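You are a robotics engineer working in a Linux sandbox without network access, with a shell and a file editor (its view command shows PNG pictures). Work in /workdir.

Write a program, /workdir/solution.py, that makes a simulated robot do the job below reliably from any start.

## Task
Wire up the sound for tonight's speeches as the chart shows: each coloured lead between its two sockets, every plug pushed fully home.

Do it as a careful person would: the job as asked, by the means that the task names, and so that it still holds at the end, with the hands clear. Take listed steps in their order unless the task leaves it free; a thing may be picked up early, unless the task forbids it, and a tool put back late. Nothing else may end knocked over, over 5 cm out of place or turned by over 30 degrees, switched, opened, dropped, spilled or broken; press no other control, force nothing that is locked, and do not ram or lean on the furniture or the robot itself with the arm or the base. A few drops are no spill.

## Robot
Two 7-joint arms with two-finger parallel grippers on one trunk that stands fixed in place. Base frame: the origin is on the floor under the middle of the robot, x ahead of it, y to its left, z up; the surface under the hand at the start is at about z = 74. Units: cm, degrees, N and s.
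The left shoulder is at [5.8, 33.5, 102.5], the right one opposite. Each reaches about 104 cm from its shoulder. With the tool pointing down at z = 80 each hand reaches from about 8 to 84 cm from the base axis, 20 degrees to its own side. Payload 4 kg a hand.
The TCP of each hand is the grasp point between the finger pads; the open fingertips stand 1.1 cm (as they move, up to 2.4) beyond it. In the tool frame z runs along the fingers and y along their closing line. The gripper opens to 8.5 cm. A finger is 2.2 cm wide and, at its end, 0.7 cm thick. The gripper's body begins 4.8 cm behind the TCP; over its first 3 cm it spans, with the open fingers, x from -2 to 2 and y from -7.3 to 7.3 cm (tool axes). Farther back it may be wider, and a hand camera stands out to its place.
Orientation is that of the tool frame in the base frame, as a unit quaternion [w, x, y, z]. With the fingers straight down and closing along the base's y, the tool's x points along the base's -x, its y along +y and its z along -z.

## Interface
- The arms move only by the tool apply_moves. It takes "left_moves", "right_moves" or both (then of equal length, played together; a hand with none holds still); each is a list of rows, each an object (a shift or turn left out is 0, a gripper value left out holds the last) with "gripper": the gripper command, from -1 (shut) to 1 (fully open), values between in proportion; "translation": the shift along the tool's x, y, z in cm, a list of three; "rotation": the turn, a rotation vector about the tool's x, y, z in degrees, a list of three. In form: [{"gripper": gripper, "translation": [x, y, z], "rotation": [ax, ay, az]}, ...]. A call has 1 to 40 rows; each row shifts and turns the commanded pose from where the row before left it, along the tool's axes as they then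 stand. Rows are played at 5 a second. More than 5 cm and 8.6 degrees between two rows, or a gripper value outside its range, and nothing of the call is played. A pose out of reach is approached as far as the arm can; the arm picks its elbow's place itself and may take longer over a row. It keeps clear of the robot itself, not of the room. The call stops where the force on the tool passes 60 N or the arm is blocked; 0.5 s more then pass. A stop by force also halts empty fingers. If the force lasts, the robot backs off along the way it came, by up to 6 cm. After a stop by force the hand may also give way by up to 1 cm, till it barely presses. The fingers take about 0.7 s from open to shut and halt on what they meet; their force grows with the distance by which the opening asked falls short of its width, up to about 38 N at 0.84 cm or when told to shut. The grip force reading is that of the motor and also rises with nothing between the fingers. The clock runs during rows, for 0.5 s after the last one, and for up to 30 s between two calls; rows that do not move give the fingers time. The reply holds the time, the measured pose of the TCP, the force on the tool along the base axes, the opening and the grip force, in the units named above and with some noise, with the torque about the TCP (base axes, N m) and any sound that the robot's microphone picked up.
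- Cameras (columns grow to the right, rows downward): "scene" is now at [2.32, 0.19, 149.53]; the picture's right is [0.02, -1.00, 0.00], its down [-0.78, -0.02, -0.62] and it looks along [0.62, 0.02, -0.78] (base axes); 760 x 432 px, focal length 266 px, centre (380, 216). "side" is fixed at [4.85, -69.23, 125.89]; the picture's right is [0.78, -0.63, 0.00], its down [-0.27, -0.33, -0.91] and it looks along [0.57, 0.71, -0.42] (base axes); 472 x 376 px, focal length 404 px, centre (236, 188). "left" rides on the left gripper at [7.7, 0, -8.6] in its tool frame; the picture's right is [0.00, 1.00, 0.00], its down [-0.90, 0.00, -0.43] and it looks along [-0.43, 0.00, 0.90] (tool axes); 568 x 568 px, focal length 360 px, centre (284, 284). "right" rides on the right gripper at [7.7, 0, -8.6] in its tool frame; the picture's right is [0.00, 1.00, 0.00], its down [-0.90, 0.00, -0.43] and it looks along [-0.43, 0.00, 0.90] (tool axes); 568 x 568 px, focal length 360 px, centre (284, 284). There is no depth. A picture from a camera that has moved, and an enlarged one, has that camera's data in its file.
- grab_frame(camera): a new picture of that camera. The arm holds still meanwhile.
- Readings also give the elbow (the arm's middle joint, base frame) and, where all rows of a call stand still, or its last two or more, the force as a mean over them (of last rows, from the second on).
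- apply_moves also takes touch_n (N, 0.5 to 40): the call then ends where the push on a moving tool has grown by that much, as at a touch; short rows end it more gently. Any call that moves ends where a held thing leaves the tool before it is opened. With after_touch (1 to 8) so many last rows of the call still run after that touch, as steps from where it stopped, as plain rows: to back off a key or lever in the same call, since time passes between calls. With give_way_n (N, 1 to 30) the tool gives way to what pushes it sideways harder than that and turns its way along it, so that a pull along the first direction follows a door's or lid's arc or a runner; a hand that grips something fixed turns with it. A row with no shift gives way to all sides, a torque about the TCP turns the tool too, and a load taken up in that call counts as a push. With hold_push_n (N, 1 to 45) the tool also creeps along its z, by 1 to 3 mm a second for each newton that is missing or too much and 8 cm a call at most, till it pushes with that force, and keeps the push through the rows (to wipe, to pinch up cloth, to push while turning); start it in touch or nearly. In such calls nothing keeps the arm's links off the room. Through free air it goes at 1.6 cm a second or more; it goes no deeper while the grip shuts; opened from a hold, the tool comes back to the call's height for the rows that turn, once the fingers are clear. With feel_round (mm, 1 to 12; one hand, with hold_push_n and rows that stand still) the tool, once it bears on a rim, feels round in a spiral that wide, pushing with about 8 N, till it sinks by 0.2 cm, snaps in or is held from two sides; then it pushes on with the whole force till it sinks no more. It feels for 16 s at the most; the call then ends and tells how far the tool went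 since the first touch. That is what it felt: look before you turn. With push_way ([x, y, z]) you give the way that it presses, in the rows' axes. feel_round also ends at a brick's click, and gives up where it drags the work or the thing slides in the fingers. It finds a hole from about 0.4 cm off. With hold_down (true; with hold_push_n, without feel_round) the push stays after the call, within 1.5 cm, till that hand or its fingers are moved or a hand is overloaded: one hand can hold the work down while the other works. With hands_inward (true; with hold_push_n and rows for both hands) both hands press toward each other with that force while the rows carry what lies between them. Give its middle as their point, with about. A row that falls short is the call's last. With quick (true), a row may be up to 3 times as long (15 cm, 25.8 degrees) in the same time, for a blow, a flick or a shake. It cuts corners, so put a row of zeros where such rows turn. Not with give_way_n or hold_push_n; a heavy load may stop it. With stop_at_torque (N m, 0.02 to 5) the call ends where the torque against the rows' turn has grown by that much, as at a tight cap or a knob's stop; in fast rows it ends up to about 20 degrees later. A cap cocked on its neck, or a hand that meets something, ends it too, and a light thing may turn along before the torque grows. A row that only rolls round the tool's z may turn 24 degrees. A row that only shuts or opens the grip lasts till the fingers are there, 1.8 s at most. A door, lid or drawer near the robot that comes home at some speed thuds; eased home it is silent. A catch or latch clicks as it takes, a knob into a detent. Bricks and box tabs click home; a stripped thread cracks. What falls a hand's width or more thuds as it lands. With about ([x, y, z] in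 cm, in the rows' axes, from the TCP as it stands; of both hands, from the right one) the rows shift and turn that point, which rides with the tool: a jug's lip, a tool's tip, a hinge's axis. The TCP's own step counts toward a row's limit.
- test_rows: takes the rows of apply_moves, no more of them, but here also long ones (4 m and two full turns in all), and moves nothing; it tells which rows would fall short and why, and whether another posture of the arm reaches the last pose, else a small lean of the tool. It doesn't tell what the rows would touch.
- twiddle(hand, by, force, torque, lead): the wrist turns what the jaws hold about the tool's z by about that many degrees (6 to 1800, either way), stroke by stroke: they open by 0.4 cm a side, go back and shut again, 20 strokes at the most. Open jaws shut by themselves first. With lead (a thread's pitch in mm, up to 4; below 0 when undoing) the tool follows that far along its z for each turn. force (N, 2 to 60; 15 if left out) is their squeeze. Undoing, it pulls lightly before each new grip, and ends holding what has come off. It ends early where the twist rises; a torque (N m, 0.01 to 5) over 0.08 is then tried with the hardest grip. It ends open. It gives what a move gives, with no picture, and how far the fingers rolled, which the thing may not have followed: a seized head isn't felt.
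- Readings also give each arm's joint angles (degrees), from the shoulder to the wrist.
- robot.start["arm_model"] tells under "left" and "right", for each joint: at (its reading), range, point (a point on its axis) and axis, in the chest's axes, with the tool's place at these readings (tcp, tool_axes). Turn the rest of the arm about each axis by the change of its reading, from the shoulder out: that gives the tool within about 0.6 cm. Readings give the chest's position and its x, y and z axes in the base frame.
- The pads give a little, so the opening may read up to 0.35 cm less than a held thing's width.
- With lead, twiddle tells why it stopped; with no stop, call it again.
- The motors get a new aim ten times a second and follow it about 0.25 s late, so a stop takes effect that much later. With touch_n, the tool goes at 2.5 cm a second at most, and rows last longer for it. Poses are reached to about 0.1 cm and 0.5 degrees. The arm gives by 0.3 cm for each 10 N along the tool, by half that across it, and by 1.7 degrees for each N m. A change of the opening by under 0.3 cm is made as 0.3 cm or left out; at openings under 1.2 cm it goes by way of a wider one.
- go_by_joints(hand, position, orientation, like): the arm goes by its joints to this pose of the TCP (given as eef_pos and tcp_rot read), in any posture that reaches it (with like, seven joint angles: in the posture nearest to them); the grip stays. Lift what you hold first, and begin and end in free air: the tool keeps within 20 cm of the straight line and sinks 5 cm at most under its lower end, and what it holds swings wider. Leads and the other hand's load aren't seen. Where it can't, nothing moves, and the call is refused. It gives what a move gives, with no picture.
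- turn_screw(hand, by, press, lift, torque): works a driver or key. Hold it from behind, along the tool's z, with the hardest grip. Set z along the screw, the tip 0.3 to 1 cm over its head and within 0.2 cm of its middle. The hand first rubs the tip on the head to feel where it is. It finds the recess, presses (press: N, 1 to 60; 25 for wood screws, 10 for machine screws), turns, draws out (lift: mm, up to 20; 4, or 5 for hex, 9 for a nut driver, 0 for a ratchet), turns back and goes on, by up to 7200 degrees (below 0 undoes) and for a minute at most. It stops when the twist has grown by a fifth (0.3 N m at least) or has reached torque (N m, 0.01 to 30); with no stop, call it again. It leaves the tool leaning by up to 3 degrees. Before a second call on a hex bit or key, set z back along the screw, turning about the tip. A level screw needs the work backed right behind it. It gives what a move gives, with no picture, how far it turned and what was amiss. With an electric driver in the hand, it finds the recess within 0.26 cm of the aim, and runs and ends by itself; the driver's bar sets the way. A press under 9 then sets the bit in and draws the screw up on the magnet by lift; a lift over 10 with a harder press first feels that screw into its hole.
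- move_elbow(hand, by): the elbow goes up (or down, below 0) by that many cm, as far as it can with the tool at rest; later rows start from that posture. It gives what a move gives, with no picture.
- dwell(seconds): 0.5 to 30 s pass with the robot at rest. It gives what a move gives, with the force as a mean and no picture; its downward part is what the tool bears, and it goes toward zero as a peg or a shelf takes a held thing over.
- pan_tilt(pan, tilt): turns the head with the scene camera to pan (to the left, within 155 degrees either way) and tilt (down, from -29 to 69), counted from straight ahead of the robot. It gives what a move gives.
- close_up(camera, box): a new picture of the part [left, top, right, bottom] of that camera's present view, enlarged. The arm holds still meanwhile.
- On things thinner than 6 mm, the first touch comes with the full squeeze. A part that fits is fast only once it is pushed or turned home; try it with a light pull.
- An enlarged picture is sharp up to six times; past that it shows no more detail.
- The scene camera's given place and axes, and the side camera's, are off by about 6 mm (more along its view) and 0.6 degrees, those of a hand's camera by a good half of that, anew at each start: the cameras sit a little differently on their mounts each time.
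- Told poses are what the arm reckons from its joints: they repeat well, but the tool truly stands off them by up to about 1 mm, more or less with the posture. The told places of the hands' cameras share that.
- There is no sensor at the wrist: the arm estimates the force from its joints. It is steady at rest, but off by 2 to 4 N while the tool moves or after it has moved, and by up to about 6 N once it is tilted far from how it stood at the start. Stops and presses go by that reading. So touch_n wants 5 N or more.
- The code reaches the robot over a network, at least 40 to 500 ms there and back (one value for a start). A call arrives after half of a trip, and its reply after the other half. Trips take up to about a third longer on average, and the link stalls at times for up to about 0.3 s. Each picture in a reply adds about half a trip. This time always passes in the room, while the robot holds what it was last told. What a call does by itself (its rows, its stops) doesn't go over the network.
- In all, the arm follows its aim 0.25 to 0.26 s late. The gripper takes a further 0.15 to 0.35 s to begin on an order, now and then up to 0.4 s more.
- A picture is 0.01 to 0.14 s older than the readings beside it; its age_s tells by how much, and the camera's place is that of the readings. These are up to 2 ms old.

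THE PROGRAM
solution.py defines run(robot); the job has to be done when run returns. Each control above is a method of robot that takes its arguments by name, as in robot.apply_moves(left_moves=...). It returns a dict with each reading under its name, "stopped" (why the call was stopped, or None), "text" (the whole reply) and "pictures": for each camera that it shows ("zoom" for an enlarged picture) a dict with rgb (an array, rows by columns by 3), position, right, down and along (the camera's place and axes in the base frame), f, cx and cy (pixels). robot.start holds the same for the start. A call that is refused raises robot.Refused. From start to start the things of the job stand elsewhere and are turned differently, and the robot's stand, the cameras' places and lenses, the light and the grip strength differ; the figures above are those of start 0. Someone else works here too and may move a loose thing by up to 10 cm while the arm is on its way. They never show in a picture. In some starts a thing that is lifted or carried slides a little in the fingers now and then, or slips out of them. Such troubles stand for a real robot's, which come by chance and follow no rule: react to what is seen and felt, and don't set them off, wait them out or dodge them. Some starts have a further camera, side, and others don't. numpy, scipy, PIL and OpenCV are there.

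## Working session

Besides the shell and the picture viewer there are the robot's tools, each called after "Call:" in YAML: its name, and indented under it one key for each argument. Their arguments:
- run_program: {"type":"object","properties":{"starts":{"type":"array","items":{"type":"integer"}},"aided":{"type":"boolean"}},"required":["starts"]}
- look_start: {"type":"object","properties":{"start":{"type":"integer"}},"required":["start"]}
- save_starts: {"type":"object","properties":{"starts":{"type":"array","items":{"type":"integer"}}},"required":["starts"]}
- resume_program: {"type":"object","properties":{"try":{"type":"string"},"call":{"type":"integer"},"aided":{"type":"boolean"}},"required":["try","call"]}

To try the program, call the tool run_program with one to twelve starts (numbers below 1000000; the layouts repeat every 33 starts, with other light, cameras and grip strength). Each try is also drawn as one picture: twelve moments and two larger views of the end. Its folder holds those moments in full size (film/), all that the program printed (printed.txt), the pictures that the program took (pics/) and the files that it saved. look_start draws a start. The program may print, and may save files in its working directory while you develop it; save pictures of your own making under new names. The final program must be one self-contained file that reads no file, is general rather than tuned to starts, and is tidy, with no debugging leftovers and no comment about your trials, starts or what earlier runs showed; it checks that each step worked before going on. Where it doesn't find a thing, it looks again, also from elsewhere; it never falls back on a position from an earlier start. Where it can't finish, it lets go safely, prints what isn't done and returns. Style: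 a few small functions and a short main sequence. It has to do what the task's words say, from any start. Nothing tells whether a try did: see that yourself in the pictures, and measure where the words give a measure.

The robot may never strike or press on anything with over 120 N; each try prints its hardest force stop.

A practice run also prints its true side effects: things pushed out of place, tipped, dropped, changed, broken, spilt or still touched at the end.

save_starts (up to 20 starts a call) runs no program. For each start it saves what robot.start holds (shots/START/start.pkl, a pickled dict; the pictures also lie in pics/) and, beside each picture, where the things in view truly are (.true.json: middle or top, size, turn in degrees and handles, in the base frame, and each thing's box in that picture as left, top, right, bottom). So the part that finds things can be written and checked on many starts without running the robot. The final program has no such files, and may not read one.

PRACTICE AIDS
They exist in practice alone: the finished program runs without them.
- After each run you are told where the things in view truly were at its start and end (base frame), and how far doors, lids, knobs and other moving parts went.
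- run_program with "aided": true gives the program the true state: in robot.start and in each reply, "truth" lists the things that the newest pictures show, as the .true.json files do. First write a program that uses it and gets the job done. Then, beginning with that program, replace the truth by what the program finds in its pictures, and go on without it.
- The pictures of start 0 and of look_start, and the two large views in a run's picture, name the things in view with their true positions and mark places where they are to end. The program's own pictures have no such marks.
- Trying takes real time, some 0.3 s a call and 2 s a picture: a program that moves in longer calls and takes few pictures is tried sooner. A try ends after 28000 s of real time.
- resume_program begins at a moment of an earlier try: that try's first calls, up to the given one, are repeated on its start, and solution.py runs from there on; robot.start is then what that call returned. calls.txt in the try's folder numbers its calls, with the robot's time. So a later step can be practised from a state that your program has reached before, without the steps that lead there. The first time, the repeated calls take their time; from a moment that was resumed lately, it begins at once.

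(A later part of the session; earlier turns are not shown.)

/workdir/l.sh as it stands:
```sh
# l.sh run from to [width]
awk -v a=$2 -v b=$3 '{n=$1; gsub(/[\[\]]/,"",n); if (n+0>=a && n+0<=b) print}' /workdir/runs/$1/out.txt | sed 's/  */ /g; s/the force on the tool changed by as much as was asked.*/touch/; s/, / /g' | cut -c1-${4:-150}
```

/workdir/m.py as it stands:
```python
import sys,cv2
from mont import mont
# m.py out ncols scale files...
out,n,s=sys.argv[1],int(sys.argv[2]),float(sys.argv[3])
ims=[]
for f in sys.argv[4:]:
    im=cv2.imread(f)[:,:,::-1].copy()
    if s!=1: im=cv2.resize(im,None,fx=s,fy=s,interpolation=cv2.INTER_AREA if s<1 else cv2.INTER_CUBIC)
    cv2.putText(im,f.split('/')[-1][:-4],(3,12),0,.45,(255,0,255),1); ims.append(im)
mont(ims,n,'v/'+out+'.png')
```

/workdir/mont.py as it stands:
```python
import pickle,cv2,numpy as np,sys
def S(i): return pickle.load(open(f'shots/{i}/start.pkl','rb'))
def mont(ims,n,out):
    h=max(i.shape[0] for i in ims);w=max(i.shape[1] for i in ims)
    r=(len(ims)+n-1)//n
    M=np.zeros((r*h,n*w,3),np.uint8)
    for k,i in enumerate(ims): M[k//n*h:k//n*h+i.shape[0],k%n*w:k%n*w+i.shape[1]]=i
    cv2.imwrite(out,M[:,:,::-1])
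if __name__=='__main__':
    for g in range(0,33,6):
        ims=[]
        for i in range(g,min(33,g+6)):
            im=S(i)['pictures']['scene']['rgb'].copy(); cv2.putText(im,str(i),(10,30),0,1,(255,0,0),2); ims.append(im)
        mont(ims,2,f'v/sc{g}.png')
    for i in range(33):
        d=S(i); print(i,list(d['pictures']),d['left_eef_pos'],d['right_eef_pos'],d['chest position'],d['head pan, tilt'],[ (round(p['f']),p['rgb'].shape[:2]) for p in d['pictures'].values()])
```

Call:
run_program:
  starts: [34,35,36,38,40,43,44,45,48,49,51,55]
  aided: true

```text
start 34: the program ran to its end; ended at 231 s after 137 calls; force stops 0; side effects: none; picture: runs/019_start34/film.png
truly, at the start (base frame, cm): white lead middle [60.1, 2.1, 74.3]; white plug middle [56.3, 20.4, 74.6], turned -159.0 degrees; white plug middle [56.9, -16.4, 74.6], turned -18.0 degrees; yellow lead middle [53.0, -23.8, 74.3]; yellow plug middle [53.4, -3.5, 74.7], turned 179.0 degrees; yellow plug middle [53.2, -44.1, 74.7], turned 0.0 degrees; red lead middle [61.5, -15.3, 74.4]; red plug middle [53.4, 5.2, 74.7], turned 38.0 degrees; red plug middle [59.1, -37.7, 74.7], turned 166.0 degrees; green lead middle [49.9, -1.6, 74.2]; green plug middle [49.3, 28.9, 74.6], turned 2.0 degrees; green plug middle [50.8, -32.1, 74.6], turned -179.0 degrees; blue lead middle [39.7, -5.0, 74.3]; blue plug middle [39.1, 22.5, 74.6], turned -180.0 degrees; blue plug middle [40.0, -32.5, 74.6], turned 2.0 degrees
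truly, at the end (base frame, cm): white lead middle [60.1, 2.1, 74.3]; white plug middle [56.3, 20.4, 74.6], turned -159.0 degrees; white plug middle [56.9, -16.4, 74.6], turned -18.0 degrees; yellow lead middle [53.0, -23.8, 74.3]; yellow plug middle [53.4, -3.5, 74.7], turned 179.0 degrees; yellow plug middle [53.2, -44.1, 74.7], turned 0.0 degrees; red lead middle [61.5, -15.3, 74.4]; red plug middle [53.4, 5.2, 74.7], turned 38.0 degrees; red plug middle [59.1, -37.7, 74.7], turned 166.0 degrees; green lead middle [49.9, -1.6, 74.2]; green plug middle [49.3, 28.9, 74.6], turned 2.0 degrees; green plug middle [50.8, -32.1, 74.6], turned -179.0 degrees; blue lead middle [39.7, -5.0, 74.3]; blue plug middle [39.1, 22.5, 74.6], turned -180.0 degrees; blue plug middle [40.0, -32.5, 74.6], turned 2.0 degrees
Looking again: a socket was not measured.
Looking again: the row of sockets is not in sight.
Looking again: a socket was not measured.
Looking again: a socket was not measured.
Not done: the units and their chart were not found.

start 35: the program ran to its end; ended at 851 s after 480 calls; force stops 0; side effects: none; picture: runs/019_start35/film.png
truly, at the start (base frame, cm): white lead middle [50.4, 5.4, 74.3]; white plug middle [44.7, 23.8, 74.6], turned -164.0 degrees; white plug middle [55.9, -13.1, 74.6], turned 18.0 degrees; yellow lead middle [48.2, -13.5, 74.3]; yellow plug middle [48.2, 6.8, 74.7], turned -180.0 degrees; yellow plug middle [48.8, -33.8, 74.7], turned 1.0 degrees; red lead middle [43.0, -7.6, 74.3]; red plug middle [43.4, 15.7, 74.7], turned 178.0 degrees; red plug middle [42.4, -30.9, 74.7], turned -1.0 degrees; green lead middle [37.7, -13.9, 74.2]; green plug middle [39.9, 16.5, 74.6], turned -3.0 degrees; green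 plug middle [35.8, -44.3, 74.6], turned 176.0 degrees; blue lead middle [36.5, 0.5, 74.4]; blue plug middle [34.2, 27.8, 74.6], turned -177.0 degrees; blue plug middle [45.2, -24.7, 74.6], turned 37.0 degrees
truly, at the end (base frame, cm): white lead middle [47.8, 25.2, 75.6]; white plug middle [58.0, 30.5, 77.1], turned 75.0 degrees; white plug middle [58.0, 20.0, 77.2], turned -89.0 degrees; yellow lead middle [47.8, 7.7, 75.6]; yellow plug middle [59.0, 13.0, 77.2], turned 89.0 degrees; yellow plug middle [59.0, 2.5, 77.2], turned -89.0 degrees; red lead middle [46.9, -18.7, 75.4]; red plug middle [59.0, -9.5, 77.2], turned 85.0 degrees; red plug middle [59.0, -28.0, 77.2], turned 91.0 degrees; green lead middle [44.9, -21.2, 75.1]; green plug middle [58.2, -3.5, 77.2], turned -87.0 degrees; green plug middle [58.2, -39.8, 77.2], turned -114.0 degrees; blue lead middle [45.5, -31.0, 75.4]; blue plug middle [58.2, -15.5, 77.2], turned -90.0 degrees; blue plug middle [58.2, -46.2, 77.2], turned -90.0 degrees
All five leads are wired as the chart shows, every plug fully home.

start 36: the program ran to its end; ended at 870 s after 558 calls; force stops 0; side effects: none; picture: runs/019_start36/film.png
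truly, at the start (base frame, cm): white lead middle [61.8, 24.5, 74.3]; white plug middle [58.3, 43.5, 74.6], turned -170.0 degrees; white plug middle [65.1, 5.5, 74.6], turned 11.0 degrees; yellow lead middle [56.9, -7.8, 74.4]; yellow plug middle [50.7, 11.4, 74.7], turned -163.0 degrees; yellow plug middle [58.8, -27.6, 74.7], turned -9.0 degrees; red lead middle [56.3, 8.3, 74.5]; red plug middle [57.9, 30.9, 74.7], turned 11.0 degrees; red plug middle [50.4, -14.1, 74.7], turned 171.0 degrees; green lead middle [56.2, -5.1, 74.2]; green plug middle [54.2, 23.9, 74.6], turned 14.0 degrees; green plug middle [55.7, -33.4, 74.6], turned -153.0 degrees; blue lead middle [45.7, 1.5, 74.3]; blue plug middle [44.8, 29.0, 74.6], turned -179.0 degrees; blue plug middle [46.4, -26.0, 74.6], turned 2.0 degrees
truly, at the end (base frame, cm): white lead middle [57.8, 35.2, 75.6]; white plug middle [68.0, 40.5, 77.2], turned 86.0 degrees; white plug middle [68.0, 30.0, 77.2], turned -91.0 degrees; yellow lead middle [58.0, 16.5, 75.5]; yellow plug middle [69.0, 23.0, 77.2], turned 88.0 degrees; yellow plug middle [69.0, 12.5, 77.2], turned 91.0 degrees; red lead middle [56.8, -8.4, 75.5]; red plug middle [69.0, 0.5, 77.2], turned -90.0 degrees; red plug middle [69.0, -18.0, 77.2], turned -90.0 degrees; green lead middle [54.7, -12.0, 75.3]; green plug middle [68.2, 6.5, 77.2], turned -92.0 degrees; green plug middle [68.2, -29.8, 77.2], turned -104.0 degrees; blue lead middle [55.7, -21.0, 75.3]; blue plug middle [68.2, -5.5, 77.2], turned 47.0 degrees; blue plug middle [68.2, -36.2, 77.2], turned 92.0 degrees
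All five leads are wired as the chart shows, every plug fully home.

start 38: the program ran to its end; ended at 1022 s after 618 calls; force stops 0; side effects: none; picture: runs/019_start38/film.png
truly, at the start (base frame, cm): white lead middle [57.6, 12.3, 74.3]; white plug middle [58.6, 31.6, 74.6], turned 176.0 degrees; white plug middle [56.3, -6.9, 74.6], turned -3.0 degrees; yellow lead middle [54.4, 0.2, 74.3]; yellow plug middle [53.6, 20.4, 74.7], turned -177.0 degrees; yellow plug middle [55.8, -20.1, 74.7], turned 4.0 degrees; red lead middle [50.4, 7.3, 74.4]; red plug middle [51.1, 30.1, 74.7], turned 10.0 degrees; red plug middle [46.9, -15.5, 74.7], turned 180.0 degrees; green lead middle [50.4, -4.7, 74.2]; green plug middle [48.5, 24.5, 74.6], turned 160.0 degrees; green plug middle [55.8, -34.4, 74.6], turned 9.0 degrees; blue lead middle [43.8, 5.4, 74.3]; blue plug middle [45.3, 32.9, 74.6], turned 173.0 degrees; blue plug middle [42.2, -22.0, 74.6], turned -3.0 degrees
truly, at the end (base frame, cm): white lead middle [52.8, 35.2, 75.8]; white plug middle [63.0, 40.5, 77.2], turned 86.0 degrees; white plug middle [62.9, 30.0, 77.3], turned 71.0 degrees; yellow lead middle [53.9, 14.1, 75.6]; yellow plug middle [64.0, 23.0, 77.2], turned 83.0 degrees; yellow plug middle [64.0, 12.5, 77.2], turned -92.0 degrees; red lead middle [51.8, -8.8, 75.6]; red plug middle [64.0, 0.5, 77.2], turned 82.0 degrees; red plug middle [64.0, -18.0, 77.2], turned 92.0 degrees; green lead middle [50.6, -9.5, 75.2]; green plug middle [63.2, 6.5, 77.2], turned -90.0 degrees; green plug middle [63.2, -29.8, 77.2], turned -90.0 degrees; blue lead middle [50.7, -20.7, 75.3]; blue plug middle [63.2, -5.5, 77.2], turned -87.0 degrees; blue plug middle [63.2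, -36.2, 77.2], turned 93.0 degrees
Setback: the left arm was held up.
Setback: the right arm was held up.
All five leads are wired as the chart shows, every plug fully home.

start 40: the program ran to its end; ended at 991 s after 688 calls; force stops 0; side effects: none; picture: runs/019_start40/film.png
truly, at the start (base frame, cm): white lead middle [52.3, 15.8, 74.3]; white plug middle [49.2, 34.8, 74.6], turned -172.0 degrees; white plug middle [55.2, -3.3, 74.6], turned 10.0 degrees; yellow lead middle [48.8, -6.8, 74.3]; yellow plug middle [47.7, 13.5, 74.7], turned -176.0 degrees; yellow plug middle [50.6, -27.0, 74.7], turned 5.0 degrees; red lead middle [58.9, 7.6, 74.3]; red plug middle [61.1, 30.7, 74.7], turned 174.0 degrees; red plug middle [56.5, -15.6, 74.7], turned -5.0 degrees; green lead middle [43.6, -1.5, 74.2]; green plug middle [44.4, 29.0, 74.6], turned -1.0 degrees; green plug middle [43.1, -32.0, 74.6], turned 178.0 degrees; blue lead middle [40.8, 12.6, 74.3]; blue plug middle [42.8, 40.0, 74.6], turned 175.0 degrees; blue plug middle [38.5, -14.8, 74.6], turned -4.0 degrees
truly, at the end (base frame, cm): white lead middle [53.0, 36.0, 75.6]; white plug middle [63.0, 40.5, 77.2], turned 84.0 degrees; white plug middle [63.0, 30.0, 77.2], turned 31.0 degrees; yellow lead middle [53.4, 20.6, 76.2]; yellow plug middle [64.0, 23.0, 77.2], turned 86.0 degrees; yellow plug middle [64.0, 12.5, 77.2], turned -97.0 degrees; red lead middle [51.9, -8.8, 75.4]; red plug middle [64.0, 0.5, 77.2], turned -88.0 degrees; red plug middle [64.0, -18.0, 77.2], turned 91.0 degrees; green lead middle [49.7, -11.9, 75.3]; green plug middle [63.2, 6.5, 77.2], turned -91.0 degrees; green plug middle [63.2, -29.8, 77.2], turned -91.0 degrees; blue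 lead middle [50.6, -21.0, 75.3]; blue plug middle [63.2, -5.5, 77.2], turned -88.0 degrees; blue plug middle [63.2, -36.2, 77.2], turned -93.0 degrees
Looking again: a socket was not measured.
Looking again: a socket was not measured.
Setback: the left arm was held up.
Setback: the left arm was held up.
Setback: the left arm was held up.
All five leads are wired as the chart shows, every plug fully home.

start 43: the program ran to its end; ended at 832 s after 545 calls; force stops 0; side effects: none; picture: runs/019_start43/film.png
truly, at the start (base frame, cm): white lead middle [52.4, -6.8, 74.3]; white plug middle [53.3, 12.4, 74.6], turned 176.0 degrees; white plug middle [51.2, -26.1, 74.6], turned -3.0 degrees; yellow lead middle [54.0, -16.0, 74.4]; yellow plug middle [48.2, 3.4, 74.7], turned -155.0 degrees; yellow plug middle [57.4, -36.0, 74.7], turned 5.0 degrees; red lead middle [53.3, 0.4, 74.5]; red plug middle [53.2, 23.3, 74.7], turned 2.0 degrees; red plug middle [45.3, -20.4, 74.7], turned 142.0 degrees; green lead middle [48.2, -10.2, 74.2]; green plug middle [45.0, 20.1, 74.6], turned 7.0 degrees; green plug middle [51.7, -40.5, 74.6], turned -174.0 degrees; blue lead middle [38.0, -19.3, 74.3]; blue plug middle [38.4, 8.2, 74.6], turned 178.0 degrees; blue plug middle [37.4, -46.8, 74.6], turned 0.0 degrees
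truly, at the end (base frame, cm): white lead middle [53.1, 19.3, 75.5]; white plug middle [63.0, 25.5, 77.2], turned -88.0 degrees; white plug middle [63.0, 15.0, 77.2], turned -90.0 degrees; yellow lead middle [53.7, 0.7, 75.6]; yellow plug middle [64.0, 8.0, 77.2], turned 90.0 degrees; yellow plug middle [64.0, -2.5, 77.2], turned 90.0 degrees; red lead middle [51.8, -23.1, 75.9]; red plug middle [64.0, -14.5, 77.2], turned 90.0 degrees; red plug middle [64.0, -33.0, 77.2], turned 89.0 degrees; green lead middle [50.6, -24.9, 75.1]; green plug middle [63.2, -8.5, 77.2], turned -91.0 degrees; green plug middle [63.2, -44.8, 77.2], turned -91.0 degrees; blue lead middle [50.7, -36.0, 75.4]; blue plug middle [63.2, -20.5, 77.2], turned -92.0 degrees; blue plug middle [63.2, -51.2, 77.2], turned 92.0 degrees
Setback: the fingers did not close on the white plug alone.
All five leads are wired as the chart shows, every plug fully home.

start 44: the program ran to its end; ended at 903 s after 573 calls; force stops 0; side effects: none; picture: runs/019_start44/film.png
truly, at the start (base frame, cm): white lead middle [60.9, 11.3, 74.3]; white plug middle [61.9, 30.6, 74.6], turned 176.0 degrees; white plug middle [59.8, -7.9, 74.6], turned -2.0 degrees; yellow lead middle [55.1, 5.6, 74.3]; yellow plug middle [54.5, 25.9, 74.7], turned -178.0 degrees; yellow plug middle [56.2, -14.6, 74.7], turned 3.0 degrees; red lead middle [49.9, 19.0, 74.3]; red plug middle [51.0, 42.3, 74.7], turned 177.0 degrees; red plug middle [48.6, -4.3, 74.7], turned -2.0 degrees; green lead middle [42.2, 4.2, 74.3]; green plug middle [45.9, 34.4, 74.6], turned -1.0 degrees; green plug middle [38.5, -26.0, 74.6], turned 173.0 degrees; blue lead middle [43.0, 16.6, 74.3]; blue plug middle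 [44.7, 44.0, 74.6], turned 175.0 degrees; blue plug middle [41.0, -10.8, 74.6], turned -3.0 degrees
truly, at the end (base frame, cm): white lead middle [53.1, 38.7, 75.4]; white plug middle [62.9, 45.5, 77.1], turned 12.0 degrees; white plug middle [63.0, 35.0, 77.2], turned -98.0 degrees; yellow lead middle [52.8, 22.8, 75.6]; yellow plug middle [64.0, 28.0, 77.2], turned 63.0 degrees; yellow plug middle [64.0, 17.5, 77.2], turned -92.0 degrees; red lead middle [51.9, -3.1, 75.8]; red plug middle [64.0, 5.5, 77.2], turned 90.0 degrees; red plug middle [64.0, -13.0, 77.2], turned 89.0 degrees; green lead middle [49.9, -5.7, 75.1]; green plug middle [63.2, 11.5, 77.2], turned 89.0 degrees; green plug middle [63.2, -24.8, 77.2], turned 91.0 degrees; blue lead middle [50.6, -15.8, 75.4]; blue plug middle [63.2, -0.5, 77.2], turned -89.0 degrees; blue plug middle [63.2, -31.2, 77.2], turned -94.0 degrees
All five leads are wired as the chart shows, every plug fully home.

start 45: the program ran to its end; ended at 923 s after 573 calls; force stops 0; side effects: none; picture: runs/019_start45/film.png
truly, at the start (base frame, cm): white lead middle [62.4, 14.2, 74.3]; white plug middle [59.0, 33.1, 74.6], turned -171.0 degrees; white plug middle [65.6, -4.8, 74.6], turned 10.0 degrees; yellow lead middle [58.2, -11.1, 74.4]; yellow plug middle [61.5, 8.9, 74.7], turned 170.0 degrees; yellow plug middle [55.8, -31.3, 74.7], turned -10.0 degrees; red lead middle [60.5, -4.6, 74.3]; red plug middle [58.5, 18.6, 74.7], turned -176.0 degrees; red plug middle [62.4, -27.8, 74.7], turned 6.0 degrees; green lead middle [55.1, -12.7, 74.2]; green plug middle [51.8, 17.6, 74.6], turned 7.0 degrees; green plug middle [58.8, -42.9, 74.6], turned -174.0 degrees; blue lead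 middle [45.3, -6.0, 74.3]; blue plug middle [44.4, 21.5, 74.6], turned -179.0 degrees; blue plug middle [46.0, -33.5, 74.6], turned 2.0 degrees
truly, at the end (base frame, cm): white lead middle [57.8, 24.9, 75.6]; white plug middle [68.0, 30.5, 77.2], turned 88.0 degrees; white plug middle [68.0, 20.0, 77.2], turned 81.0 degrees; yellow lead middle [57.9, 7.6, 75.6]; yellow plug middle [69.0, 13.0, 77.2], turned 90.0 degrees; yellow plug middle [69.0, 2.5, 77.2], turned 90.0 degrees; red lead middle [56.9, -17.7, 75.5]; red plug middle [69.0, -9.5, 77.2], turned -89.0 degrees; red plug middle [69.0, -28.0, 77.2], turned -93.0 degrees; green lead middle [55.4, -23.8, 75.2]; green plug middle [68.2, -3.5, 77.2], turned -106.0 degrees; green plug middle [68.2, -39.8, 77.2], turned 103.0 degrees; blue lead middle [55.8, -29.4, 75.4]; blue plug middle [68.2, -15.5, 77.2], turned -86.0 degrees; blue plug middle [68.2, -46.2, 77.2], turned 93.0 degrees
Looking again: a socket was not measured.
All five leads are wired as the chart shows, every plug fully home.

start 48: the program ran to its end; ended at 884 s after 548 calls; force stops 0; side effects: none; picture: runs/019_start48/film.png
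truly, at the start (base frame, cm): white lead middle [53.5, 10.2, 74.3]; white plug middle [51.4, 29.3, 74.6], turned -175.0 degrees; white plug middle [55.5, -9.0, 74.6], turned 7.0 degrees; yellow lead middle [51.3, -17.7, 74.3]; yellow plug middle [48.5, 2.4, 74.7], turned -172.0 degrees; yellow plug middle [54.6, -37.8, 74.7], turned 9.0 degrees; red lead middle [43.4, 4.8, 74.4]; red plug middle [45.7, 28.0, 74.7], turned -6.0 degrees; red plug middle [39.7, -18.1, 74.7], turned 171.0 degrees; green lead middle [46.9, -20.5, 74.2]; green plug middle [41.8, 9.2, 74.6], turned -2.0 degrees; green plug middle [50.2, -50.5, 74.6], turned -173.0 degrees; blue lead middle [46.3, -6.6, 74.3]; blue plug middle [46.6, 20.7, 74.6], turned -180.0 degrees; blue plug middle [43.1, -33.8, 74.6], turned -6.0 degrees
truly, at the end (base frame, cm): white lead middle [48.0, 24.4, 75.6]; white plug middle [58.0, 30.5, 77.2], turned 79.0 degrees; white plug middle [58.0, 20.0, 77.2], turned 92.0 degrees; yellow lead middle [47.9, 7.1, 75.6]; yellow plug middle [59.0, 13.0, 77.2], turned 89.0 degrees; yellow plug middle [59.0, 2.5, 77.2], turned -91.0 degrees; red lead middle [46.9, -19.0, 75.4]; red plug middle [59.0, -9.5, 77.2], turned -90.0 degrees; red plug middle [59.0, -28.0, 77.2], turned -92.0 degrees; green lead middle [45.7, -19.4, 75.2]; green plug middle [58.2, -3.5, 77.2], turned 92.0 degrees; green plug middle [58.2, -39.8, 77.2], turned 90.0 degrees; blue lead middle [45.7, -30.6, 75.5]; blue plug middle [58.2, -15.5, 77.2], turned 90.0 degrees; blue plug middle [58.2, -46.2, 77.2], turned 90.0 degrees
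All five leads are wired as the chart shows, every plug fully home.

start 49: the program ran to its end; ended at 899 s after 564 calls; force stops 0; side effects: none; picture: runs/019_start49/film.png
truly, at the start (base frame, cm): white lead middle [64.2, 0.0, 74.3]; white plug middle [64.9, 19.3, 74.6], turned 177.0 degrees; white plug middle [63.2, -19.2, 74.6], turned -2.0 degrees; yellow lead middle [59.4, -15.0, 74.3]; yellow plug middle [56.8, 5.1, 74.7], turned -172.0 degrees; yellow plug middle [62.5, -35.0, 74.7], turned 9.0 degrees; red lead middle [55.4, 2.5, 74.3]; red plug middle [57.7, 25.7, 74.7], turned 173.0 degrees; red plug middle [52.8, -20.6, 74.7], turned -6.0 degrees; green lead middle [51.4, -3.5, 74.2]; green plug middle [52.0, 27.0, 74.6], turned 0.0 degrees; green plug middle [51.2, -34.0, 74.6], turned 179.0 degrees; blue lead middle [45.9, 2.2, 74.3]; blue plug middle [44.6, 29.7, 74.6], turned -178.0 degrees; blue plug middle [46.9, -25.2, 74.6], turned 3.0 degrees
truly, at the end (base frame, cm): white lead middle [58.0, 24.5, 75.9]; white plug middle [68.0, 30.5, 77.2], turned 91.0 degrees; white plug middle [68.0, 20.0, 77.2], turned 90.0 degrees; yellow lead middle [57.9, 6.7, 75.6]; yellow plug middle [69.0, 13.0, 77.2], turned 89.0 degrees; yellow plug middle [69.0, 2.5, 77.2], turned 90.0 degrees; red lead middle [57.1, -17.9, 75.4]; red plug middle [69.0, -9.5, 77.2], turned 89.0 degrees; red plug middle [69.0, -28.0, 77.2], turned 91.0 degrees; green lead middle [55.3, -23.6, 75.4]; green plug middle [68.2, -3.5, 77.2], turned 91.0 degrees; green plug middle [68.2, -39.8, 77.2], turned 92.0 degrees; blue lead middle [55.7, -29.7, 75.4]; blue plug middle [68.2, -15.5, 77.2], turned -87.0 degrees; blue plug middle [68.2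, -46.2, 77.2], turned 98.0 degrees
All five leads are wired as the chart shows, every plug fully home.

start 51: the program ran to its end; ended at 821 s after 538 calls; force stops 0; side effects: none; picture: runs/019_start51/film.png
truly, at the start (base frame, cm): white lead middle [61.9, 26.1, 74.3]; white plug middle [60.5, 45.3, 74.6], turned -177.0 degrees; white plug middle [63.0, 6.8, 74.6], turned 4.0 degrees; yellow lead middle [64.3, 3.9, 74.3]; yellow plug middle [65.5, 24.2, 74.7], turned 177.0 degrees; yellow plug middle [63.8, -16.4, 74.7], turned -2.0 degrees; red lead middle [53.4, 18.2, 74.4]; red plug middle [52.6, 41.4, 74.7], turned 0.0 degrees; red plug middle [50.9, -4.8, 74.7], turned 167.0 degrees; green lead middle [53.6, 1.2, 74.2]; green plug middle [50.0, 31.5, 74.6], turned 8.0 degrees; green plug middle [57.4, -29.0, 74.6], turned -174.0 degrees; blue lead middle [43.9, -1.1, 74.3]; blue plug middle [42.6, 26.4, 74.6], turned -178.0 degrees; blue plug middle [44.9, -28.5, 74.6], turned 3.0 degrees
truly, at the end (base frame, cm): white lead middle [57.8, 41.2, 75.7]; white plug middle [68.0, 45.5, 77.2], turned -57.0 degrees; white plug middle [67.9, 35.0, 77.2], turned -89.0 degrees; yellow lead middle [57.8, 22.7, 75.6]; yellow plug middle [69.0, 28.0, 77.2], turned 89.0 degrees; yellow plug middle [69.0, 17.5, 77.2], turned 117.0 degrees; red lead middle [56.8, -3.7, 75.6]; red plug middle [69.0, 5.5, 77.2], turned -90.0 degrees; red plug middle [69.0, -13.0, 77.2], turned -90.0 degrees; green lead middle [54.8, -6.0, 75.1]; green plug middle [68.2, 11.5, 77.2], turned -87.0 degrees; green plug middle [68.2, -24.8, 77.2], turned -91.0 degrees; blue lead middle [55.7, -16.3, 75.4]; blue plug middle [68.2, -0.5, 77.2], turned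 88.0 degrees; blue plug middle [68.2, -31.2, 77.2], turned 92.0 degrees
All five leads are wired as the chart shows, every plug fully home.

start 55: the program ran to its end; ended at 946 s after 591 calls; force stops 0; side effects: none; picture: runs/019_start55/film.png
truly, at the start (base frame, cm): white lead middle [60.4, 18.7, 74.3]; white plug middle [58.6, 37.9, 74.6], turned -176.0 degrees; white plug middle [62.0, -0.5, 74.6], turned 6.0 degrees; yellow lead middle [54.9, -2.7, 74.3]; yellow plug middle [55.4, 17.6, 74.7], turned 179.0 degrees; yellow plug middle [55.0, -23.0, 74.7], turned 0.0 degrees; red lead middle [52.6, 8.7, 74.3]; red plug middle [50.5, 31.9, 74.7], turned -175.0 degrees; red plug middle [54.0, -14.5, 74.7], turned 3.0 degrees; green lead middle [50.1, -13.3, 74.2]; green plug middle [46.0, 16.9, 74.6], turned 9.0 degrees; green plug middle [54.6, -43.5, 74.6], turned -172.0 degrees; blue lead middle [42.6, 5.6, 74.3]; blue plug middle [45.1, 32.9, 74.6], turned 174.0 degrees; blue plug middle [39.8, -21.8, 74.6], turned -5.0 degrees
truly, at the end (base frame, cm): white lead middle [53.0, 29.1, 75.9]; white plug middle [63.0, 35.5, 77.2], turned 93.0 degrees; white plug middle [63.0, 25.0, 77.2], turned 90.0 degrees; yellow lead middle [53.0, 11.4, 75.6]; yellow plug middle [64.0, 18.0, 77.2], turned 82.0 degrees; yellow plug middle [64.0, 7.5, 77.2], turned -91.0 degrees; red lead middle [51.8, -13.9, 75.7]; red plug middle [64.0, -4.5, 77.2], turned 91.0 degrees; red plug middle [64.0, -23.0, 77.2], turned -92.0 degrees; green lead middle [50.5, -14.7, 75.1]; green plug middle [63.2, 1.5, 77.2], turned -92.0 degrees; green plug middle [63.2, -34.8, 77.2], turned -94.0 degrees; blue lead middle [50.6, -25.9, 75.4];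 blue plug middle [63.2, -10.5, 77.2], turned -92.0 degrees; blue plug middle [63.2, -41.2, 77.2], turned 93.0 degrees
Setback: the fingers did not close on the red plug alone.
All five leads are wired as the chart shows, every plug fully home.
```

```bash
cd /workdir; for s in 34 40 45; do echo == $s; grep -h "\] fit" runs/019_start$s/out.txt | sed 's/  */ /g' | cut -c1-150; done; for s in 38 44 51; do echo == $s; grep -nE "TASK [01] white|\] gap.*(40\.5|45\.5|35\.0|30\.0)|snap|sleeve" runs/019_start$s/out.txt | sed 's/  */ /g; s/ J .*heard/ heard/' | cut -c1-170 | grep -B3 -E "gap" ; done
```

```text
== 34
[30] fit [ 0.23 0.12 0.8 0.47 -0.08 0.2 ] 33 {0: 7, 1: 7, 2: 7, 3: 6, 4: 4, 5: 1, 6: 1} 0.07 [[ 64.5 64.48 64.47 64.45 64.44 64.43 64.42 64.4 64.37 64
[48] fit [-0.06 0.01 0. -0.17 -0.07 0.54] 33 {8: 1, 9: 1, 5: 3, 7: 1, 0: 1, 1: 1, 2: 2, 3: 3, 4: 3, 6: 2} 0.07 [[ 64.51 64.54 64.56 64.59 64.61 64.63 
[77] fit [0.22 0.19 0.74 0.55 0.03 0.31] 33 {0: 5, 1: 7, 2: 7, 3: 5, 4: 4, 5: 2, 6: 1} 0.08 [[ 64.47 64.47 64.46 64.46 64.46 64.46 64.45 64.45 64.44 6
[95] fit [-0.01 -0.08 0.16 -0.2 -0.07 0.53] 33 {7: 3, 8: 1, 9: 1, 5: 4, 6: 3, 0: 1, 1: 1, 2: 2, 3: 3, 4: 3} 0.13 [[ 64.46 64.51 64.53 64.57 64.6 64.62
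[119] fit [0.2 0.23 0.68 0.62 0.08 0.24] 33 {0: 4, 1: 7, 2: 7, 3: 6, 4: 4, 5: 2, 6: 1} 0.1 [[ 64.51 64.49 64.48 64.46 64.45 64.44 64.43 64.41 64.39 64
[137] fit [ 0.02 0.08 0.03 -0.06 -0.14 0.5 ] 34 {7: 2, 8: 2, 9: 1, 3: 4, 4: 4, 5: 3, 6: 3, 0: 1, 1: 1, 2: 1} 0.14 [[ 64.77 64.75 64.73 64.71 64.7 64.6
== 40
[30] fit [-0.17 -0.16 -0.78 0.27 -0.03 -0.35] 36 {0: 2, 1: 4, 2: 6, 3: 6, 4: 5, 5: 4, 6: 2, 7: 1} 0.06 [[ 64.46 64.49 64.52 64.55 64.57 64.59 64.6 64.
[48] fit [-0.56 -0.14 0.18 -0.27 0.16 0.48] 32 {7: 6, 8: 3, 5: 4, 6: 3, 9: 1, 2: 1, 3: 2, 4: 2} 0.08 [[ 64.52 64.47 64.44 64.39 64.37 64.34 64.31 64.2
[72] fit [-0.05 -0.37 -0.66 0.18 -0.24 -0.27] 36 {0: 1, 1: 5, 2: 6, 3: 7, 4: 6, 5: 5, 6: 2, 7: 1} 0.06 [[ 64.51 64.5 64.5 64.5 64.49 64.49 64.49 64.49
[90] fit [-0.46 -0.16 0.3 -0.36 0.13 0.4 ] 32 {7: 5, 8: 3, 9: 1, 5: 3, 6: 3, 2: 1, 4: 2, 3: 1} 0.16 [[ 64.3 64.28 64.27 64.26 64.25 64.24 64.24 64.22 
[114] fit [-0.13 -0.3 -0.73 0.18 -0.04 -0.12] 36 {0: 2, 1: 4, 2: 4, 3: 5, 4: 3, 5: 3, 6: 2, 7: 1} 0.14 [[ 64.52 64.5 64.49 64.48 64.47 64.46 64.45 64.
[132] fit [-0.43 -0.05 0.3 -0.08 0.04 0.49] 32 {8: 4, 9: 2, 4: 2, 5: 4, 6: 4, 7: 4, 2: 1, 3: 1} 0.17 [[ 64.45 64.42 64.39 64.36 64.34 64.32 64.3 64.25
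[132] fit [-0.08 0.04 0.06 -0.15 0.02 -0.09] 11 {0: 1, 1: 1, 2: 1, 3: 1, 4: 1, 5: 2, 6: 1, 7: 1, 8: 1, 9: 1} 0.17 [[ 64.52 64.5 64.49 64.48 64.4 64.39
== 45
[30] fit [-0.13 0.33 -0.41 -0.39 0.05 0.03] 31 {0: 4, 1: 7, 2: 7, 3: 6, 4: 4, 5: 2, 6: 1} 0.04 [[ 69.45 69.44 69.44 69.44 69.43 69.43 69.43 69.42 69.4
[48] fit [ 0.44 -0.2 0.38 -0.25 0.07 -0.1 ] 33 {7: 6, 8: 3, 9: 1, 6: 6, 3: 3, 4: 4, 5: 5, 1: 1, 2: 1} 0.07 [[ 69.62 69.59 69.57 69.53 69.51 69.49 69.4
[72] fit [-0.14 0.28 -0.4 -0.44 0.02 0. ] 32 {0: 4, 1: 6, 2: 7, 3: 6, 4: 5, 5: 2, 6: 1} 0.05 [[ 69.48 69.47 69.47 69.46 69.46 69.45 69.45 69.44 69.43 
[90] fit [ 0.51 -0.14 0.36 -0.16 -0.02 -0.13] 33 {7: 7, 8: 3, 9: 2, 6: 6, 3: 3, 4: 4, 5: 5, 1: 1, 2: 1} 0.04 [[ 69.62 69.58 69.56 69.53 69.51 69.49 69
[90] fit [-0.43 0.1 -0.19 -0.25 0.03 -0.18] 10 {0: 1, 1: 1, 2: 1, 3: 1, 4: 1, 5: 1, 6: 1, 7: 1, 8: 1, 9: 1} 0.11 [[ 69.48 69.47 69.47 69.5 69.48 69.47
== 38
37:[54] TASK 0 white [59.05 33.35 74.5 ] 85.83 True None True 0
55:[71] TASK 0 white [54.1 36.61 74.5 ] 89.83 True left False 0
83: 95 t176.7 l 1r [62.59, 40.51, 79.27] y-0.5 t6.9 F [-14.3, 2.1, -0.5] g 1.19 heard: snap
89:[101] gap -0.05 0.98 [([63.0, 40.5, 77.3], 100.0, 88), ([55.1, 9.3, 74.6], -144.0, 89)]
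93:[106] TASK 1 white [56.03 7.79 74.5 ] -66.17 True left False 0
112:[124] TASK 1 white [50.63 16.91 74.5 ] -65.17 True left False 0
140: 148 t285.0 l 1r [62.39, 30.02, 79.27] y-0.3 t9.4 F [-19.4, 0.8, -0.6] g 1.19 heard: snap
146:[154] gap -0.05 0.98 [([63.0, 40.5, 77.2], 86.0, 90), ([62.9, 30.0, 77.3], 69.0, 87)]
--
504: 491 t833.6 r 1r [62.54, -5.52, 79.16] y-0.0 t7.6 F [-18.2, -2.7, -0.5] g 1.24 heard: snap
555: 538 t913.4 r 1r [62.39, -29.8, 79.25] y-0.1 t7.5 F [-8.4, -1.6, 1.1] g 1.24 heard: snap
591: 572 t968.6 l 1r [62.4, 6.43, 79.2] y-0.0 t7.3 F [-8.0, 2.1, 3.5] g 1.24 heard: snap
604:[587] gap 0.0 0.99 [([63.0, 40.5, 77.2], 86.0, 90), ([62.9, 30.0, 77.3], 71.0, 87)]
607:[590] gap -0.04 0.98 [([63.0, 40.5, 77.2], 86.0, 90), ([62.9, 30.0, 77.3], 71.0, 87)]
== 44
53:[68] TASK 0 white [60.15 32.7 74.5 ] 84.97 True None True 0
69:[82] TASK 0 white [56.31 33. 74.5 ] 93.97 True left False 0
96: 105 t212.7 l 1r [62.34, 45.53, 78.93] y-0.2 t7.7 F [-20.2, -0.7, 1.6] g 1.24 heard: snap
102:[111] gap 0.07 0.99 [([62.9, 45.5, 77.1], 8.0, 94), ([56.0, 13.9, 74.6], -156.0, 90)]
106:[116] TASK 1 white [56.69 12.4 74.5 ] -65.03 True left False 0
127:[136] TASK 1 white [57.88 30.38 74.5 ] -29.03 True left False 0
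152: 158 t293.9 l 1r [62.19, 35.05, 79.08] y-0.5 t8.8 F [-10.1, -0.3, 3.6] g 1.2 heard: snap
158:[164] gap 0.02 0.98 [([62.9, 45.5, 77.1], 12.0, 92), ([63.0, 35.0, 77.2], -98.0, 91)]
--
473: 461 t751.9 l 1r [62.22, -0.47, 79.14] y-0.4 t6.9 F [-13.1, 0.2, 0.0] g 1.24 heard: snap
506: 492 t800.5 r 1r [62.13, -24.76, 79.11] y-0.1 t7.8 F [-9.1, 0.2, 0.1] g 1.24 heard: snap
544: 528 t854.0 l 1r [62.27, 11.55, 79.14] y-0.5 t7.9 F [-11.0, 0.6, 2.9] g 1.2 heard: snap
556:[542] gap 0.05 0.99 [([62.9, 45.5, 77.1], 12.0, 92), ([63.0, 35.0, 77.2], -98.0, 91)]
559:[545] gap 0.02 0.98 [([62.9, 45.5, 77.1], 12.0, 92), ([63.0, 35.0, 77.2], -98.0, 91)]
== 51
165: 172 t270.2 l 1r [64.23, 17.44, 78.35] y-0.1 t29.9 F [-15.0, -0.4, 0.9] g 0.7 heard: snap
175:[183] TASK 0 white [60.55 47.14 74.5 ] 91.96 True left False 0
204: 208 t346.5 l 1r [67.47, 45.46, 79.1] y0.2 t7.2 F [-18.0, 0.2, 2.1] g 1.25 heard: snap
210:[214] gap -0.03 0.98 [([68.0, 45.5, 77.2], -170.0, 89), ([55.8, 33.1, 74.6], -164.0, 90)]
214:[219] TASK 1 white [56.38 31.61 74.5 ] -73.04 True left False 0
234: 236 t393.0 l 3r feel_round=3 hold_push_n=10 [67.27, 34.89, 79.12] y0.2 t6.9 F [-2.5, 1.2, 1.1] g 1.21 heard: snap
242:[243] gap 0.08 0.99 [([68.0, 45.5, 77.2], -78.0, 90), ([67.9, 35.0, 77.2], -89.0, 89)]
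--
415: 406 t639.0 r 1r [67.47, -0.54, 79.14] y-0.1 t7.5 F [-10.9, 0.4, 2.3] g 1.21 heard: snap
450: 439 t691.6 l 1r [67.22, 11.36, 79.17] y0.1 t7.9 F [-12.5, 1.7, 3.0] g 1.25 heard: snap
507: 493 t773.1 r 1r [67.34, -24.79, 79.12] y0.0 t8.3 F [-16.1, -1.5, 1.0] g 1.21 heard: snap
519:[507] gap -0.01 0.98 [([68.0, 45.5, 77.2], -57.0, 90), ([67.9, 35.0, 77.2], -89.0, 89)]
522:[510] gap 0.08 0.99 [([68.0, 45.5, 77.2], -57.0, 90), ([67.9, 35.0, 77.2], -89.0, 89)]
```

```bash
cd /workdir && for r in runs/018* runs/019*; do echo -n "$(grep -c 'heard: snap' $r/out.txt) "; done; echo; grep -h "heard" runs/01[89]*/out.txt | sed 's/.*heard/heard/' | sort | uniq -c;  python3 m.py a 4 0.7 $(ls runs/019_start34/pics/0*_right.png | sed -n 2,9p)
```

```text
10 10 9 10 10 10 0 10 10 10 10 10 10 10 10 10 10 10 
    169 heard: snap
```

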